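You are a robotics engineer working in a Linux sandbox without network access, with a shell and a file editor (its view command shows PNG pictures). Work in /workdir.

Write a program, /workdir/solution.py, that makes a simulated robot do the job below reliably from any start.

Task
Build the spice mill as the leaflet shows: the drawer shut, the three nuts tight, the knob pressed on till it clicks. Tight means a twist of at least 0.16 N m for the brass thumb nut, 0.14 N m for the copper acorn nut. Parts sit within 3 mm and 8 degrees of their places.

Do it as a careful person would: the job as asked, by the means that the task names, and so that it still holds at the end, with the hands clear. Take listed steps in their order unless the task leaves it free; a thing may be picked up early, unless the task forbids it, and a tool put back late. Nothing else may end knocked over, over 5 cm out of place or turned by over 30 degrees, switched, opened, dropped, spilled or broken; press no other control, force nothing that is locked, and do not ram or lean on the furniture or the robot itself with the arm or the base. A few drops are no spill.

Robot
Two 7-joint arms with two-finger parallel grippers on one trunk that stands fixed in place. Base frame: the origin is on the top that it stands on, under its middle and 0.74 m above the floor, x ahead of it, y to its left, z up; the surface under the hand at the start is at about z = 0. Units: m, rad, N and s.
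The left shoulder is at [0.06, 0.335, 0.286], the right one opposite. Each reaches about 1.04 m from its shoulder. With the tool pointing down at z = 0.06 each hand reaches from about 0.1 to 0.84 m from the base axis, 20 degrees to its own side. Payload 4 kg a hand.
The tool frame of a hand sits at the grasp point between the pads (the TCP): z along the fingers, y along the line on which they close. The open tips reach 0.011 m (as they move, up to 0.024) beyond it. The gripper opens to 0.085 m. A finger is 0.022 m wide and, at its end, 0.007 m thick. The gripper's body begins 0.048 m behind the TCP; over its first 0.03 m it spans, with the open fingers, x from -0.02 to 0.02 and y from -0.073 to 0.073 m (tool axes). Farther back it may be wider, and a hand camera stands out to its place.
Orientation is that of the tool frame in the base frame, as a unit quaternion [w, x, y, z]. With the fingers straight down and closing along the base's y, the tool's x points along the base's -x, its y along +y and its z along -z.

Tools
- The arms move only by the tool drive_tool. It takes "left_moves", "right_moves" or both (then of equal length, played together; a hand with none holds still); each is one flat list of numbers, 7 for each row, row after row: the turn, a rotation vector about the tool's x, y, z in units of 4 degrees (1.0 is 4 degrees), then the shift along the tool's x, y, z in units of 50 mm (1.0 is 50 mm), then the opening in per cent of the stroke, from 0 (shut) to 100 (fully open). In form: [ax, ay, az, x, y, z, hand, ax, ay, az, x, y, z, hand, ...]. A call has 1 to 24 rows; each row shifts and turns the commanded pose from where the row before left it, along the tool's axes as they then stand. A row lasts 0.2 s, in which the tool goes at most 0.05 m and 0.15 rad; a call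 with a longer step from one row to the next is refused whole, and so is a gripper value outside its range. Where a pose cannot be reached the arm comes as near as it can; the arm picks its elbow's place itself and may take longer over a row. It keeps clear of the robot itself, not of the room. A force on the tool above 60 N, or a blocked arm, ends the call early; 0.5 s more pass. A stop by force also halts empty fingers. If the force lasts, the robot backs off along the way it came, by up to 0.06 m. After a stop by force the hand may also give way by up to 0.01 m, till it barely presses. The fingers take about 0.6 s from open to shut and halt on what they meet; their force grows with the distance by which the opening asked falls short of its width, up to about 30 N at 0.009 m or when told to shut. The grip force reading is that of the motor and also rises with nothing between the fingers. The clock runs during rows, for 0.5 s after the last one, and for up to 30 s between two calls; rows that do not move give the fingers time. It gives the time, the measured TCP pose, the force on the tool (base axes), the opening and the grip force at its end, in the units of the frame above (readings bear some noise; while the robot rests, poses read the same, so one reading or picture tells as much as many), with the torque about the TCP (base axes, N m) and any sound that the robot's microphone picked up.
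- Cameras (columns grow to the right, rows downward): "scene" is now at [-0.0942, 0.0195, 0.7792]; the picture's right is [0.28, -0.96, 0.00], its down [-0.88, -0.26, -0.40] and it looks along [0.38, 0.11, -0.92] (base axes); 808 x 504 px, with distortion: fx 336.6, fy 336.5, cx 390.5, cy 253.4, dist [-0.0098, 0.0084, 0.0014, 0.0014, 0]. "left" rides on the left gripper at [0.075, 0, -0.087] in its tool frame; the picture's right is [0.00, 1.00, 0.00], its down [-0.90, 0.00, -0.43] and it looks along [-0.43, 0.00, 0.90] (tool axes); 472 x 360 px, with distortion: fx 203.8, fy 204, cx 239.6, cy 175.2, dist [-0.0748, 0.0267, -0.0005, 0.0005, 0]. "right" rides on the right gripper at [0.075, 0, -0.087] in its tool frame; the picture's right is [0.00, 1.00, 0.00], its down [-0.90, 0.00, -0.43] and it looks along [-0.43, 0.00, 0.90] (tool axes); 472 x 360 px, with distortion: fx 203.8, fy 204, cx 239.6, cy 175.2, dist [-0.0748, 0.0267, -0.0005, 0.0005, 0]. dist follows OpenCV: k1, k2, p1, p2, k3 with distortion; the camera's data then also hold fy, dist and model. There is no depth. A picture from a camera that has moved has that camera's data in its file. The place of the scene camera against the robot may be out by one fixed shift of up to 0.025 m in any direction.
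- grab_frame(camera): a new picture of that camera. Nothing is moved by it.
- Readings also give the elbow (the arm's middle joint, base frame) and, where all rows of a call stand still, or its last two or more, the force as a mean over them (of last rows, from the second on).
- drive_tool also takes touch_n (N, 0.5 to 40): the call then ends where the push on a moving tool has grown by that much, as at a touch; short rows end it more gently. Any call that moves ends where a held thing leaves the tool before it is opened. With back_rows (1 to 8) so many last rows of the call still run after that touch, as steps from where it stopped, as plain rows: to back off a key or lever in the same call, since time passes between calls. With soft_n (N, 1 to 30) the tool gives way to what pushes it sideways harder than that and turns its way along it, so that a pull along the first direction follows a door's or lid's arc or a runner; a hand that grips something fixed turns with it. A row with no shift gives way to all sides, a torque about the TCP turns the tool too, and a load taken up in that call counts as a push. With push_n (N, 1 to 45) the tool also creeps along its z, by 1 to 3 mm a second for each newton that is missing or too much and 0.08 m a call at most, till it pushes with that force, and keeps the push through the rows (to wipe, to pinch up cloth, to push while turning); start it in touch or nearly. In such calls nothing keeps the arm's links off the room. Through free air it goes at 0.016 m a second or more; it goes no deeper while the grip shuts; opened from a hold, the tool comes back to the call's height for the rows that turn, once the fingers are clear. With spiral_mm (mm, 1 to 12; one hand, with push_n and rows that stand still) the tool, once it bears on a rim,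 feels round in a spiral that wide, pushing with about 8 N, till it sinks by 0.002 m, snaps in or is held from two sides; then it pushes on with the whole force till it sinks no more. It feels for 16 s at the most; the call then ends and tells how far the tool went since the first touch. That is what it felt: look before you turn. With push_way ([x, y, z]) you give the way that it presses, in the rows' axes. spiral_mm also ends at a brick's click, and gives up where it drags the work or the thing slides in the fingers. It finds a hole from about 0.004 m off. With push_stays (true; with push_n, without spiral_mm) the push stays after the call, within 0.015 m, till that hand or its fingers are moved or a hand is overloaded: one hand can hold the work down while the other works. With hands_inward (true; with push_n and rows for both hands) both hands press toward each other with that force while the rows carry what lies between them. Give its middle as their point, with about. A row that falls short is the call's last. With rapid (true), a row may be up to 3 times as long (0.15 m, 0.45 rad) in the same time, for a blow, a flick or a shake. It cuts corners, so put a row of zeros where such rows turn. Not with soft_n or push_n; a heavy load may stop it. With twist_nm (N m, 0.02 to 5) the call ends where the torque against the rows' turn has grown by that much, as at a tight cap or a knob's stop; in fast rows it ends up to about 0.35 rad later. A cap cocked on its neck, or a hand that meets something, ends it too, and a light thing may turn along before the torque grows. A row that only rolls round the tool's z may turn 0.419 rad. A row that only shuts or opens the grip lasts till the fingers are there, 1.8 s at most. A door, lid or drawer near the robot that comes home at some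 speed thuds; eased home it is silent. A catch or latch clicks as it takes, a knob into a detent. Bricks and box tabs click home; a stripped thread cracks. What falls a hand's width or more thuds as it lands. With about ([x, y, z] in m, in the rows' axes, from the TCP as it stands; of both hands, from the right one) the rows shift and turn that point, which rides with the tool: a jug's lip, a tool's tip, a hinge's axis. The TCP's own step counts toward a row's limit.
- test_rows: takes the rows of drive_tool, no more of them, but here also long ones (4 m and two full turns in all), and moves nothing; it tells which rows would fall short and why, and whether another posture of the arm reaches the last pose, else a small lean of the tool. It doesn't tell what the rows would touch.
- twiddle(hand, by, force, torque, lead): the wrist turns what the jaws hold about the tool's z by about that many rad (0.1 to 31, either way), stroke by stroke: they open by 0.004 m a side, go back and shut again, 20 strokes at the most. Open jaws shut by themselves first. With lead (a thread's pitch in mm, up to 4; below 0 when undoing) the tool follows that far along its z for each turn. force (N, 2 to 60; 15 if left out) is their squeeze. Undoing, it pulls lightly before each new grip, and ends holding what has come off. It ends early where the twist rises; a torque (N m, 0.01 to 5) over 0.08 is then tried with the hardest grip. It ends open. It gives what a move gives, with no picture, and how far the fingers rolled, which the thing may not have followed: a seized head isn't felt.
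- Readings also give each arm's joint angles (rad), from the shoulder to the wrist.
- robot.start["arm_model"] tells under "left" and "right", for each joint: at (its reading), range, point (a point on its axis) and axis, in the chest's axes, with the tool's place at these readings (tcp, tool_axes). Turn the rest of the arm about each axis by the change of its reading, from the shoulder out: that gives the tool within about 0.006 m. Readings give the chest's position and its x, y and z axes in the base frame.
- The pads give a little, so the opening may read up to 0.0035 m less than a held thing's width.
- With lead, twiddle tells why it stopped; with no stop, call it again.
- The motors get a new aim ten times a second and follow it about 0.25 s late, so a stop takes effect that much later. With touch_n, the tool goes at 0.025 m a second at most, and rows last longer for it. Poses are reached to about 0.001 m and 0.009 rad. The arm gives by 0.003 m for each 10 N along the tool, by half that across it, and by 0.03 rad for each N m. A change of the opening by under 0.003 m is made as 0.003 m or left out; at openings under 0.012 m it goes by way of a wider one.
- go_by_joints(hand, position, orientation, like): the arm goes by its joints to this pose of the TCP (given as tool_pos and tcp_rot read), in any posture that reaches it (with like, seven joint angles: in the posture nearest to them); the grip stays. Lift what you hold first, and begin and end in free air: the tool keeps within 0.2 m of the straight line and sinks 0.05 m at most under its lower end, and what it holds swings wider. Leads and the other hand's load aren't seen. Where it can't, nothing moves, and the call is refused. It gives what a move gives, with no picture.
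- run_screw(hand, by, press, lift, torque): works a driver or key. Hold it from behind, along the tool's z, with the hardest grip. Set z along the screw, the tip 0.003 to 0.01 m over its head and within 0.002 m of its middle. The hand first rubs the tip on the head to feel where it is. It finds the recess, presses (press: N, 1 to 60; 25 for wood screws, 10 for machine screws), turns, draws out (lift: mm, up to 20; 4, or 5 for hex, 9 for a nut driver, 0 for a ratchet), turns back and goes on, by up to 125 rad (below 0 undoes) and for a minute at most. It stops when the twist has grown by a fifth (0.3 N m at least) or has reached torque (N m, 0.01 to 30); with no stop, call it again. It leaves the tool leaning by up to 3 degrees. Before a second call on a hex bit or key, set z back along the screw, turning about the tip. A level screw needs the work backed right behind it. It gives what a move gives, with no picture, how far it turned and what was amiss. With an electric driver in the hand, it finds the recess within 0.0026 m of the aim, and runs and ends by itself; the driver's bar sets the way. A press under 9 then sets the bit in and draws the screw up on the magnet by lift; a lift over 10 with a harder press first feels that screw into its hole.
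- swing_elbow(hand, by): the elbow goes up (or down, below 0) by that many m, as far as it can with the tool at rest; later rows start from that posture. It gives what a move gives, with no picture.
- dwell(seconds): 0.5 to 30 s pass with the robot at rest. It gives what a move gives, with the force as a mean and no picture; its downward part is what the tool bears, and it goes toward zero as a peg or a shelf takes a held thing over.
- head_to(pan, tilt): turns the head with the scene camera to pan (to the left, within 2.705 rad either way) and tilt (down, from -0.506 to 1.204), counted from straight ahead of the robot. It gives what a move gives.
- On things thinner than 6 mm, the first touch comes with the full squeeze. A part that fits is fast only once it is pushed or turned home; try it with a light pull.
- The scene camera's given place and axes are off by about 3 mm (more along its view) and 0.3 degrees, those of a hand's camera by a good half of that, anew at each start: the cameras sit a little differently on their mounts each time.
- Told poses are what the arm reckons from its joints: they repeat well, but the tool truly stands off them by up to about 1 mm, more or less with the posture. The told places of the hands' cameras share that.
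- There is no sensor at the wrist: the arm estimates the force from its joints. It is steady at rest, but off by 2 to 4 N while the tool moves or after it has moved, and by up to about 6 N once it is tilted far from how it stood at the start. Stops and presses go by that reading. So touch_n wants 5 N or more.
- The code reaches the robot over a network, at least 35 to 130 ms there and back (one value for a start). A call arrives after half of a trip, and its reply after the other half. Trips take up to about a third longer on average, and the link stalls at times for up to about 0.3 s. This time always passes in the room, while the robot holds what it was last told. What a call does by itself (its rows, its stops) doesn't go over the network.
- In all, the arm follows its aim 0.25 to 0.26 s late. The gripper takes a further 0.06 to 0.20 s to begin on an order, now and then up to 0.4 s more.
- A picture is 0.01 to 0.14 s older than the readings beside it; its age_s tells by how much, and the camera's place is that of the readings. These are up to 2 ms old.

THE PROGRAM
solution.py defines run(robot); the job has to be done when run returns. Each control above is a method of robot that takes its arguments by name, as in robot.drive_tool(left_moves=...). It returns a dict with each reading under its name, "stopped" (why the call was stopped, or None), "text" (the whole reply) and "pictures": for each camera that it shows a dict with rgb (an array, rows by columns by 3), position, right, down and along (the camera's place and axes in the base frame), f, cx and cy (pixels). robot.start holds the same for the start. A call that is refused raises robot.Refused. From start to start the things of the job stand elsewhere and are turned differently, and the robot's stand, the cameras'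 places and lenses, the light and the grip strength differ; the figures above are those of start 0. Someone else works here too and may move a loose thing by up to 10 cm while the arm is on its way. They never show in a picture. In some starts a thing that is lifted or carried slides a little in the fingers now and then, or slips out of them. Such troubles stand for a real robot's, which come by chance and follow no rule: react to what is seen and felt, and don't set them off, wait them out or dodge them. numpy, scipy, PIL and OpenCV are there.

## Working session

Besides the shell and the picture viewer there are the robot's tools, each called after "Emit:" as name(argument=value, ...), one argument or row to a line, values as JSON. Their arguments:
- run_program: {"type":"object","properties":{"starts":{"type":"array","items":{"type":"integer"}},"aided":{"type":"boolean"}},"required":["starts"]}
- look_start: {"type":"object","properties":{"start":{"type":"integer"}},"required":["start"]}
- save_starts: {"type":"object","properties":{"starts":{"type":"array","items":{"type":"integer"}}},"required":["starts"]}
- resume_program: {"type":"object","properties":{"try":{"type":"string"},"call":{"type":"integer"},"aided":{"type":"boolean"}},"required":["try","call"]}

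Start 0 reads:
time: 0.0
left_tool_pos: [0.4427, 0.5405, 0.3448]
left_tcp_rot: [0.0, 0.0, 1.0, 0.0]
left_ft_force: [0.0, 0.0, 0.0]
left_torque: [0.0, 0.0, 0.0]
left_opening: 0.0853
left_grasp_force: 0.1
left_joint angles: [-0.019, 0.335, 0.71, 1.398, -0.218, 1.487, -2.423]
left_elbow: [0.2029, 0.3392, 0.6821]
right_tool_pos: [0.376, 0.0177, 0.3066]
right_tcp_rot: [0.0, 0.001, 1.0, 0.0]
right_ft_force: [0.0, 0.0, 0.0]
right_torque: [0.0, 0.0, 0.0]
right_opening: 0.0853
right_grasp_force: 0.0
right_joint angles: [0.833, 0.393, 0.003, 1.365, -0.002, 1.384, 2.311]
right_elbow: [0.1721, -0.215, 0.675]
chest position: [-0.0, 0.0, 0.2859]
chest axes: [[1.0, -0.0004, 0.0], [0.0004, 1.0, 0.0], [0.0, 0.0, 1.0]]
head pan, tilt: [0.288, 1.162]
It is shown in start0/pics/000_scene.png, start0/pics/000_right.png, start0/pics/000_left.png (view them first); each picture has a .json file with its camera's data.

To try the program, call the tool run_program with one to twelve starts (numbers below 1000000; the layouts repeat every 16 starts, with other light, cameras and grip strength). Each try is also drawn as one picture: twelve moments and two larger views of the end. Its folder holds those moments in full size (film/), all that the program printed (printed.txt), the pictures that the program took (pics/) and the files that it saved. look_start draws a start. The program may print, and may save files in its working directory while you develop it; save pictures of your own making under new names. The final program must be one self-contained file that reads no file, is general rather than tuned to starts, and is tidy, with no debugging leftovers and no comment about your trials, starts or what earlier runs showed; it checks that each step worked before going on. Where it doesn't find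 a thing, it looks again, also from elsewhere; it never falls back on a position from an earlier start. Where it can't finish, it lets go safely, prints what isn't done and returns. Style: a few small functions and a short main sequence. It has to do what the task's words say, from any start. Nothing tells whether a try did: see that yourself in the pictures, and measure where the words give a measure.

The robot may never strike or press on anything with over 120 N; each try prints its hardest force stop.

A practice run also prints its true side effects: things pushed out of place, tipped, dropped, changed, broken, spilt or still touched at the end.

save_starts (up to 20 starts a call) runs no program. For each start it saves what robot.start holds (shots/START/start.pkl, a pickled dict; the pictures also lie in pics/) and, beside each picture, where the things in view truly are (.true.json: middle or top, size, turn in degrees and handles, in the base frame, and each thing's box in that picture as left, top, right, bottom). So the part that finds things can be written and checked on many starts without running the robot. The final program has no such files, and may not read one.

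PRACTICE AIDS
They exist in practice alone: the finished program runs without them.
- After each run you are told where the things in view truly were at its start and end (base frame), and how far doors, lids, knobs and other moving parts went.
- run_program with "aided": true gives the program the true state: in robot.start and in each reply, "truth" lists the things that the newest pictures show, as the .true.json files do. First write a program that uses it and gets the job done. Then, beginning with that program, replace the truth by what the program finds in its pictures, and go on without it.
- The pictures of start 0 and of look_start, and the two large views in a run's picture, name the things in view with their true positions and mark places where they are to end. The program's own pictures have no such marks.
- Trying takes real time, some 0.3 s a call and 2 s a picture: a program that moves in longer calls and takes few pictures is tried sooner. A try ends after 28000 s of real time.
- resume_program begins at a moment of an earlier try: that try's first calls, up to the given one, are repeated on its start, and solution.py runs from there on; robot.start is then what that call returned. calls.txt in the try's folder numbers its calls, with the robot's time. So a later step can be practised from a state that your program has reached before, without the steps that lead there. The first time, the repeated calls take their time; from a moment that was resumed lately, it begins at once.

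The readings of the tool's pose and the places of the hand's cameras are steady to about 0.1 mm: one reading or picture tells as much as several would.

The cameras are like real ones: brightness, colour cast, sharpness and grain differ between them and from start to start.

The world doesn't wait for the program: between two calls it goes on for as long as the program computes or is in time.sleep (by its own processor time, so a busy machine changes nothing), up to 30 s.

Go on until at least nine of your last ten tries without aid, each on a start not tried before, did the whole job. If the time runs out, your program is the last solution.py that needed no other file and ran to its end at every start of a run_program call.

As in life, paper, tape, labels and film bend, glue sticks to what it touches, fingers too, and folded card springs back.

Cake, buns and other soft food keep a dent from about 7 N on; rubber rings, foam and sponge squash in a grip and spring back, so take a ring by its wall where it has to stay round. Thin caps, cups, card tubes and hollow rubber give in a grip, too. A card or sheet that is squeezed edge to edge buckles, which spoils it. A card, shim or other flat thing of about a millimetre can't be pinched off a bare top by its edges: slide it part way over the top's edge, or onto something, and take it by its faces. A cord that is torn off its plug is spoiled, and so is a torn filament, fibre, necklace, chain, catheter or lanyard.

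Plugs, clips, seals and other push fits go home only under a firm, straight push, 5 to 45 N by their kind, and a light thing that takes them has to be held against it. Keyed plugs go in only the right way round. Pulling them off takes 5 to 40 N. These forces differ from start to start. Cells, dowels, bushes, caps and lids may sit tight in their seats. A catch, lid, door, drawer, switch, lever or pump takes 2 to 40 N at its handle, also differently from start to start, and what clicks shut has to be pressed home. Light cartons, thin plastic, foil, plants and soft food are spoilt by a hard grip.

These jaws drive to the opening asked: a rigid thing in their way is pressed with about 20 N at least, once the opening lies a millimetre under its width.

```bash
cd /workdir; ls -laR . | head -50; cat start0/pics/*.json | head -150; nproc; free -g
```

```text
.:
total 16
drwxr-xr-x  4 agent agent 4096 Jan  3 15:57 .
drwxr-xr-x 22 root  root  4096 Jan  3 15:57 ..
drwxr-xr-x  2 agent agent 4096 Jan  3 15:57 pics
drwxr-xr-x  3 agent agent 4096 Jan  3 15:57 start0

./pics:
total 8
drwxr-xr-x 2 agent agent 4096 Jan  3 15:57 .
drwxr-xr-x 4 agent agent 4096 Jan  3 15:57 ..

./start0:
total 12
drwxr-xr-x 3 agent agent 4096 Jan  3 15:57 .
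drwxr-xr-x 4 agent agent 4096 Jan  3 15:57 ..
drwxr-xr-x 2 agent agent 4096 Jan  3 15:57 pics

./start0/pics:
total 1100
drwxr-xr-x 2 agent agent   4096 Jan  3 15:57 .
drwxr-xr-x 3 agent agent   4096 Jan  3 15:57 ..
-rw-r--r-- 1 agent agent    274 Jan  1  1970 000_left.json
-rw-r--r-- 1 agent agent 222024 Jan  1  1970 000_left.png
-rw-r--r-- 1 agent agent    272 Jan  1  1970 000_right.json
-rw-r--r-- 1 agent agent 284201 Jan  1  1970 000_right.png
-rw-r--r-- 1 agent agent    277 Jan  1  1970 000_scene.json
-rw-r--r-- 1 agent agent 593777 Jan  1  1970 000_scene.png
{"position": [0.3674, 0.54, 0.4329], "right": [0.0013, 1.0, -0.0009], "down": [0.9025, -0.0007, 0.4308], "along": [0.4308, -0.0014, -0.9025], "f": 203.8, "cx": 239.6, "cy": 175.2, "fy": 204.0, "dist": [-0.0748, 0.0267, -0.0005, 0.0005, 0], "model": "radial", "age_s": 0.039}{"position": [0.3004, 0.0182, 0.3927], "right": [0.002, 1.0, -0.0], "down": [0.9028, -0.0019, 0.4302], "along": [0.4302, -0.0009, -0.9028], "f": 203.8, "cx": 239.6, "cy": 175.2, "fy": 204.0, "dist": [-0.0748, 0.0267, -0.0005, 0.0005, 0], "model": "radial", "age_s": 0.033}{"position": [-0.0942, 0.0195, 0.7792], "right": [0.2843, -0.9587, 0.0], "down": [-0.8799, -0.2609, -0.3971], "along": [0.3807, 0.1129, -0.9178], "f": 336.6, "cx": 390.5, "cy": 253.4, "fy": 336.5, "dist": [-0.0098, 0.0084, 0.0014, 0.0014, 0], "model": "radial", "age_s": 0.043}2
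               total        used        free      shared  buff/cache   available
Mem:               3           0           3           0           0           3
Swap:              0           0           0
```

View /workdir/start0/pics/000_scene.png

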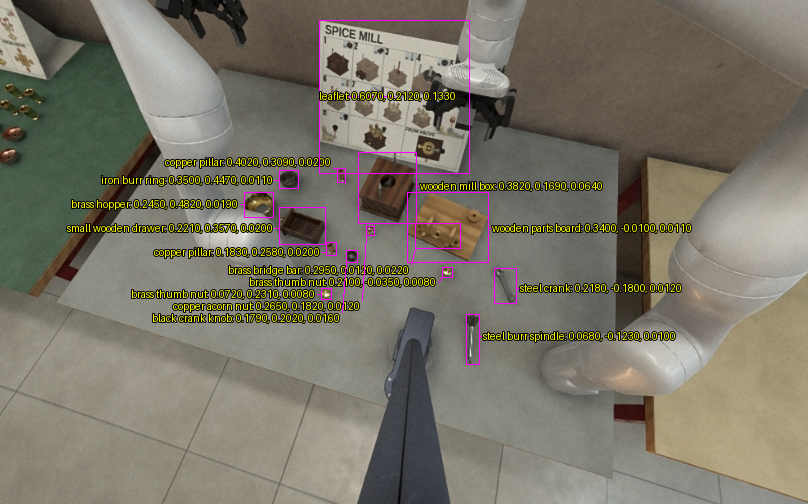

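View /workdir/start0/pics/000_right.png

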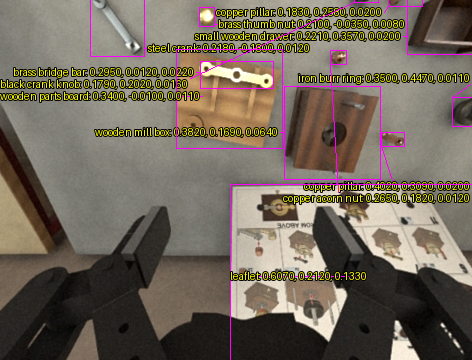

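View /workdir/start0/pics/000_left.png

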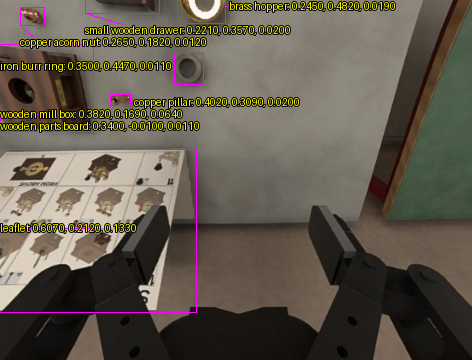

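Emit:
save_starts(
  starts=[0,1,2,3,4,5,6,7,8,9,10,11,12,13,14,15],
)

```text
shots/0: start.pkl, pics/000_scene.true.json, pics/000_right.true.json, pics/000_left.true.json
shots/1: start.pkl, pics/000_scene.true.json, pics/000_right.true.json, pics/000_left.true.json
shots/2: start.pkl, pics/000_scene.true.json, pics/000_right.true.json, pics/000_left.true.json
shots/3: start.pkl, pics/000_scene.true.json, pics/000_right.true.json, pics/000_left.true.json
shots/4: start.pkl, pics/000_scene.true.json, pics/000_right.true.json, pics/000_left.true.json
shots/5: start.pkl, pics/000_scene.true.json, pics/000_right.true.json, pics/000_left.true.json
shots/6: start.pkl, pics/000_scene.true.json, pics/000_right.true.json, pics/000_left.true.json
shots/7: start.pkl, pics/000_scene.true.json, pics/000_right.true.json, pics/000_left.true.json
shots/8: start.pkl, pics/000_scene.true.json, pics/000_right.true.json, pics/000_left.true.json
shots/9: start.pkl, pics/000_scene.true.json, pics/000_right.true.json, pics/000_left.true.json
shots/10: start.pkl, pics/000_scene.true.json, pics/000_right.true.json, pics/000_left.true.json
shots/11: start.pkl, pics/000_scene.true.json, pics/000_right.true.json, pics/000_left.true.json
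shots/12: start.pkl, pics/000_scene.true.json, pics/000_right.true.json, pics/000_left.true.json
shots/13: start.pkl, pics/000_scene.true.json, pics/000_right.true.json, pics/000_left.true.json
shots/14: start.pkl, pics/000_scene.true.json, pics/000_right.true.json, pics/000_left.true.json
shots/15: start.pkl, pics/000_scene.true.json, pics/000_right.true.json, pics/000_left.true.json
```

Emit:
look_start(
  start=1,
)

```text
time: 0.0
left_tool_pos: [0.4281, 0.1689, 0.2998]
left_tcp_rot: [0.0, -0.001, 1.0, 0.0]
left_ft_force: [0.0, 0.0, 0.0]
left_torque: [0.0, 0.0, 0.0]
left_opening: 0.0853
left_grasp_force: 0.0
left_joint angles: [-0.044, 0.295, -0.604, 1.592, 0.171, 1.309, 2.557]
left_elbow: [0.1782, 0.3419, 0.6899]
right_tool_pos: [0.4231, -0.1814, 0.3636]
right_tcp_rot: [0.0, 0.0, 1.0, 0.0]
right_ft_force: [0.0, 0.0, 0.0]
right_torque: [0.0, 0.0, 0.0]
right_opening: 0.0853
right_grasp_force: 0.1
right_joint angles: [-0.154, 0.255, -0.714, 1.447, 0.168, 1.501, 2.585]
right_elbow: [0.1601, -0.352, 0.694]
chest position: [0.0001, -0.0001, 0.2857]
chest axes: [[1.0, 0.0004, 0.0], [-0.0004, 1.0, 0.0], [0.0, 0.0, 1.0]]
head pan, tilt: [-0.284, 1.066]
pictures: runs/002_start1/pics/000_scene.png, runs/002_start1/pics/000_right.png, runs/002_start1/pics/000_left.png
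```

```bash
cd /workdir; ls -R shots/0 runs; cat shots/0/pics/000_scene.true.json; echo; python3 -c "
import pickle
d=pickle.load(open('shots/0/start.pkl','rb'))
for k,v in d.items():
    if k=='pictures':
        for c,p in v.items(): print(c,{a:(b if a!='rgb' else b.shape) for a,b in p.items()})
    else: print(k,':',v)
"; python3 -V; pip list 2>/dev/null
```

```text
runs:
002_start1

runs/002_start1:
pics

runs/002_start1/pics:
000_left.json
000_left.png
000_right.json
000_right.png
000_scene.json
000_scene.png

shots/0:
pics
start.pkl

shots/0/pics:
000_left.json
000_left.png
000_left.true.json
000_right.json
000_right.png
000_right.true.json
000_scene.json
000_scene.png
000_scene.true.json
{"time_s": 0.0, "things": [{"name": "wooden mill box", "centre": [0.382, 0.169, 0.064], "size": [0.132, 0.113, 0.127], "yaw": 175.0, "tilt": 0, "foot_top_z": [0.0, 0.127], "box": [358, 152, 416, 223]}, {"name": "small wooden drawer", "centre": [0.221, 0.357, 0.02], "size": [0.068, 0.112, 0.039], "yaw": 176.0, "tilt": 0, "foot_top_z": [0.0, 0.039], "box": [279, 207, 325, 244]}, {"name": "steel burr spindle", "centre": [0.068, -0.123, 0.01], "size": [0.03, 0.03, 0.112], "yaw": 100.0, "tilt": 97, "foot_top_z": [-0.013, 0.033], "box": [466, 314, 479, 364]}, {"name": "iron burr ring", "centre": [0.35, 0.447, 0.011], "size": [0.048, 0.048, 0.022], "yaw": -83.0, "tilt": 0, "foot_top_z": [0.0, 0.022], "box": [279, 170, 298, 188]}, {"name": "brass hopper", "centre": [0.245, 0.482, 0.019], "size": [0.071, 0.071, 0.037], "yaw": 17.0, "tilt": 0, "foot_top_z": [0.0, 0.037], "box": [244, 192, 273, 217]}, {"name": "brass bridge bar", "centre": [0.295, 0.012, 0.022], "size": [0.12, 0.02, 0.008], "yaw": -101.0, "tilt": 0, "foot_top_z": [0.018, 0.026], "box": [415, 223, 460, 248]}, {"name": "copper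 pillar", "centre": [0.183, 0.258, 0.02], "size": [0.016, 0.016, 0.041], "yaw": -112.0, "tilt": 0, "foot_top_z": [0.0, 0.041], "box": [326, 242, 336, 255]}, {"name": "copper pillar", "centre": [0.402, 0.309, 0.02], "size": [0.016, 0.016, 0.041], "yaw": -139.0, "tilt": 0, "foot_top_z": [0.0, 0.041], "box": [337, 168, 345, 182]}, {"name": "steel crank", "centre": [0.218, -0.18, 0.012], "size": [0.09, 0.018, 0.024], "yaw": -147.0, "tilt": 0, "foot_top_z": [0.0, 0.024], "box": [494, 268, 516, 303]}, {"name": "brass thumb nut", "centre": [0.072, 0.231, 0.008], "size": [0.023, 0.023, 0.015], "yaw": 101.0, "tilt": 0, "foot_top_z": [0.0, 0.015], "box": [321, 288, 331, 299]}, {"name": "brass thumb nut", "centre": [0.21, -0.035, 0.008], "size": [0.023, 0.023, 0.015], "yaw": -53.0, "tilt": 0, "foot_top_z": [0.0, 0.015], "box": [442, 267, 452, 277]}, {"name": "copper acorn nut", "centre": [0.265, 0.182, 0.012], "size": [0.021, 0.021, 0.024], "yaw": 17.0, "tilt": 0, "foot_top_z": [0.0, 0.024], "box": [366, 226, 374, 235]}, {"name": "black crank knob", "centre": [0.179, 0.202, 0.016], "size": [0.029, 0.029, 0.031], "yaw": -153.0, "tilt": 0, "foot_top_z": [0.0, 0.031], "box": [346, 250, 357, 262]}, {"name": "wooden parts board", "centre": [0.34, -0.01, 0.011], "size": [0.17, 0.14, 0.022], "yaw": -101.0, "tilt": 0, "foot_top_z": [0.0, 0.022], "box": [407, 192, 488, 262]}, {"name": "leaflet", "centre": [0.607, 0.212, 0.133], "size": [0.42, 0.193, 0.265], "yaw": -89.0, "tilt": 0, "foot_top_z": [0.0, 0.265], "box": [319, 20, 469, 173]}]}
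stopped : None
text : time: 0.0
left_tool_pos: [0.4427, 0.5405, 0.3448]
left_tcp_rot: [0.0, 0.0, 1.0, 0.0]
left_ft_force: [0.0, 0.0, 0.0]
left_torque: [0.0, 0.0, 0.0]
left_opening: 0.0853
left_grasp_force: 0.1
left_joint angles: [-0.019, 0.335, 0.71, 1.398, -0.218, 1.487, -2.423]
left_elbow: [0.2029, 0.3392, 0.6821]
right_tool_pos: [0.376, 0.0177, 0.3066]
right_tcp_rot: [0.0, 0.001, 1.0, 0.0]
right_ft_force: [0.0, 0.0, 0.0]
right_torque: [0.0, 0.0, 0.0]
right_opening: 0.0853
right_grasp_force: 0.0
right_joint angles: [0.833, 0.393, 0.003, 1.365, -0.002, 1.384, 2.311]
right_elbow: [0.1721, -0.215, 0.675]
chest position: [-0.0, 0.0, 0.2859]
chest axes: [[1.0, -0.0004, 0.0], [0.0004, 1.0, 0.0], [0.0, 0.0, 1.0]]
head pan, tilt: [0.288, 1.162]
time : 0.0
left_tool_pos : [0.4427, 0.5405, 0.3448]
left_tcp_rot : [0.0, 0.0, 1.0, 0.0]
left_ft_force : [0.0, 0.0, 0.0]
left_torque : [0.0, 0.0, 0.0]
left_opening : 0.0853
left_grasp_force : 0.1
left_joint angles : [-0.019, 0.335, 0.71, 1.398, -0.218, 1.487, -2.423]
left_elbow : [0.2029, 0.3392, 0.6821]
right_tool_pos : [0.376, 0.0177, 0.3066]
right_tcp_rot : [0.0, 0.001, 1.0, 0.0]
right_ft_force : [0.0, 0.0, 0.0]
right_torque : [0.0, 0.0, 0.0]
right_opening : 0.0853
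right_grasp_force : 0.0
right_joint angles : [0.833, 0.393, 0.003, 1.365, -0.002, 1.384, 2.311]
right_elbow : [0.1721, -0.215, 0.675]
chest position : [-0.0, 0.0, 0.2859]
chest axes : [[1.0, -0.0004, 0.0], [0.0004, 1.0, 0.0], [0.0, 0.0, 1.0]]
head pan, tilt : [0.288, 1.162]
scene {'position': array([-0.0942,  0.0195,  0.7792]), 'right': array([ 0.2843, -0.9587,  0.    ]), 'down': array([-0.8799, -0.2609, -0.3971]), 'along': array([ 0.3807,  0.1129, -0.9178]), 'f': 336.6, 'cx': 390.5, 'cy': 253.4, 'fy': 336.5, 'dist': array([-0.0098,  0.0084,  0.0014,  0.0014,  0.    ]), 'model': 'radial', 'age_s': 0.043, 'rgb': (504, 808, 3)}
right {'position': array([0.3004, 0.0182, 0.3927]), 'right': array([ 0.002,  1.   , -0.   ]), 'down': array([ 0.9028, -0.0019,  0.4302]), 'along': array([ 4.302e-01, -9.000e-04, -9.028e-01]), 'f': 203.8, 'cx': 239.6, 'cy': 175.2, 'fy': 204.0, 'dist': array([-0.0748,  0.0267, -0.0005,  0.0005,  0.    ]), 'model': 'radial', 'age_s': 0.033, 'rgb': (360, 472, 3)}
left {'position': array([0.3674, 0.54  , 0.4329]), 'right': array([ 1.3e-03,  1.0e+00, -9.0e-04]), 'down': array([ 9.025e-01, -7.000e-04,  4.308e-01]), 'along': array([ 0.4308, -0.0014, -0.9025]), 'f': 203.8, 'cx': 239.6, 'cy': 175.2, 'fy': 204.0, 'dist': array([-0.0748,  0.0267, -0.0005,  0.0005,  0.    ]), 'model': 'radial', 'age_s': 0.039, 'rgb': (360, 472, 3)}
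arm_model : {'left': {'at': [-0.0185, 0.33598, 0.71017, 1.39731, -0.21782, 1.48737, -2.42234], 'range': [[-3.05433, 3.05433], [-2.19911, 2.19911], [-3.05433, 3.05433], [0.03491, 2.53073], [-3.05433, 3.05433], [-2.04204, 2.04204], [-3.05433, 3.05433]], 'point': [[0.06, 0.33, -0.1283], [0.0599, 0.3354, 0.0], [0.1291, 0.343, 0.1987], [0.2025, 0.3396, 0.3959], [0.3628, 0.4716, 0.3772], [0.4424, 0.5409, 0.3684], [0.4425, 0.5408, 0.2009]], 'axis': [[0.0, 0.0, -1.0], [-0.0185, 0.9998, 0.0], [0.3296, 0.0061, 0.9441], [-0.6295, 0.7467, 0.2149], [0.75, 0.6562, -0.0833], [-0.6585, 0.7526, -0.0003], [0.0002, -0.0002, -1.0]], 'slides': [False, False, False, False, False, False, False], 'tcp': [0.4426, 0.5407, 0.0589], 'tool_axes': [[-1.0, 0.0004, -0.0002], [0.0004, 1.0, -0.0002], [0.0002, -0.0002, -1.0]]}, 'right': {'at': [0.83252, 0.39252, 0.00367, 1.3652, -0.00209, 1.3837, 2.31169], 'range': [[-3.05433, 3.05433], [-2.19911, 2.19911], [-3.05433, 3.05433], [0.03491, 2.53073], [-3.05433, 3.05433], [-2.04204, 2.04204], [-3.05433, 3.05433]], 'point': [[0.06, -0.33, -0.1283], [0.064, -0.3336, 0.0], [0.1228, -0.2784, 0.1944], [0.1723, -0.2146, 0.3888], [0.306, -0.0593, 0.35], [0.3761, 0.0176, 0.3304], [0.376, 0.0178, 0.1629]], 'axis': [[0.0, 0.0, 1.0], [-0.7397, 0.673, 0.0], [-0.2574, -0.2829, -0.924], [-0.7374, 0.6754, -0.0014], [-0.6638, -0.7244, 0.1859], [-0.7372, 0.6757, 0.0007], [0.0004, -0.0006, 1.0]], 'slides': [False, False, False, False, False, False, False], 'tcp': [0.3759, 0.0179, 0.0209], 'tool_axes': [[-1.0, 0.0011, 0.0004], [0.0011, 1.0, 0.0006], [-0.0004, 0.0006, -1.0]]}}
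Python 3.13.15
```

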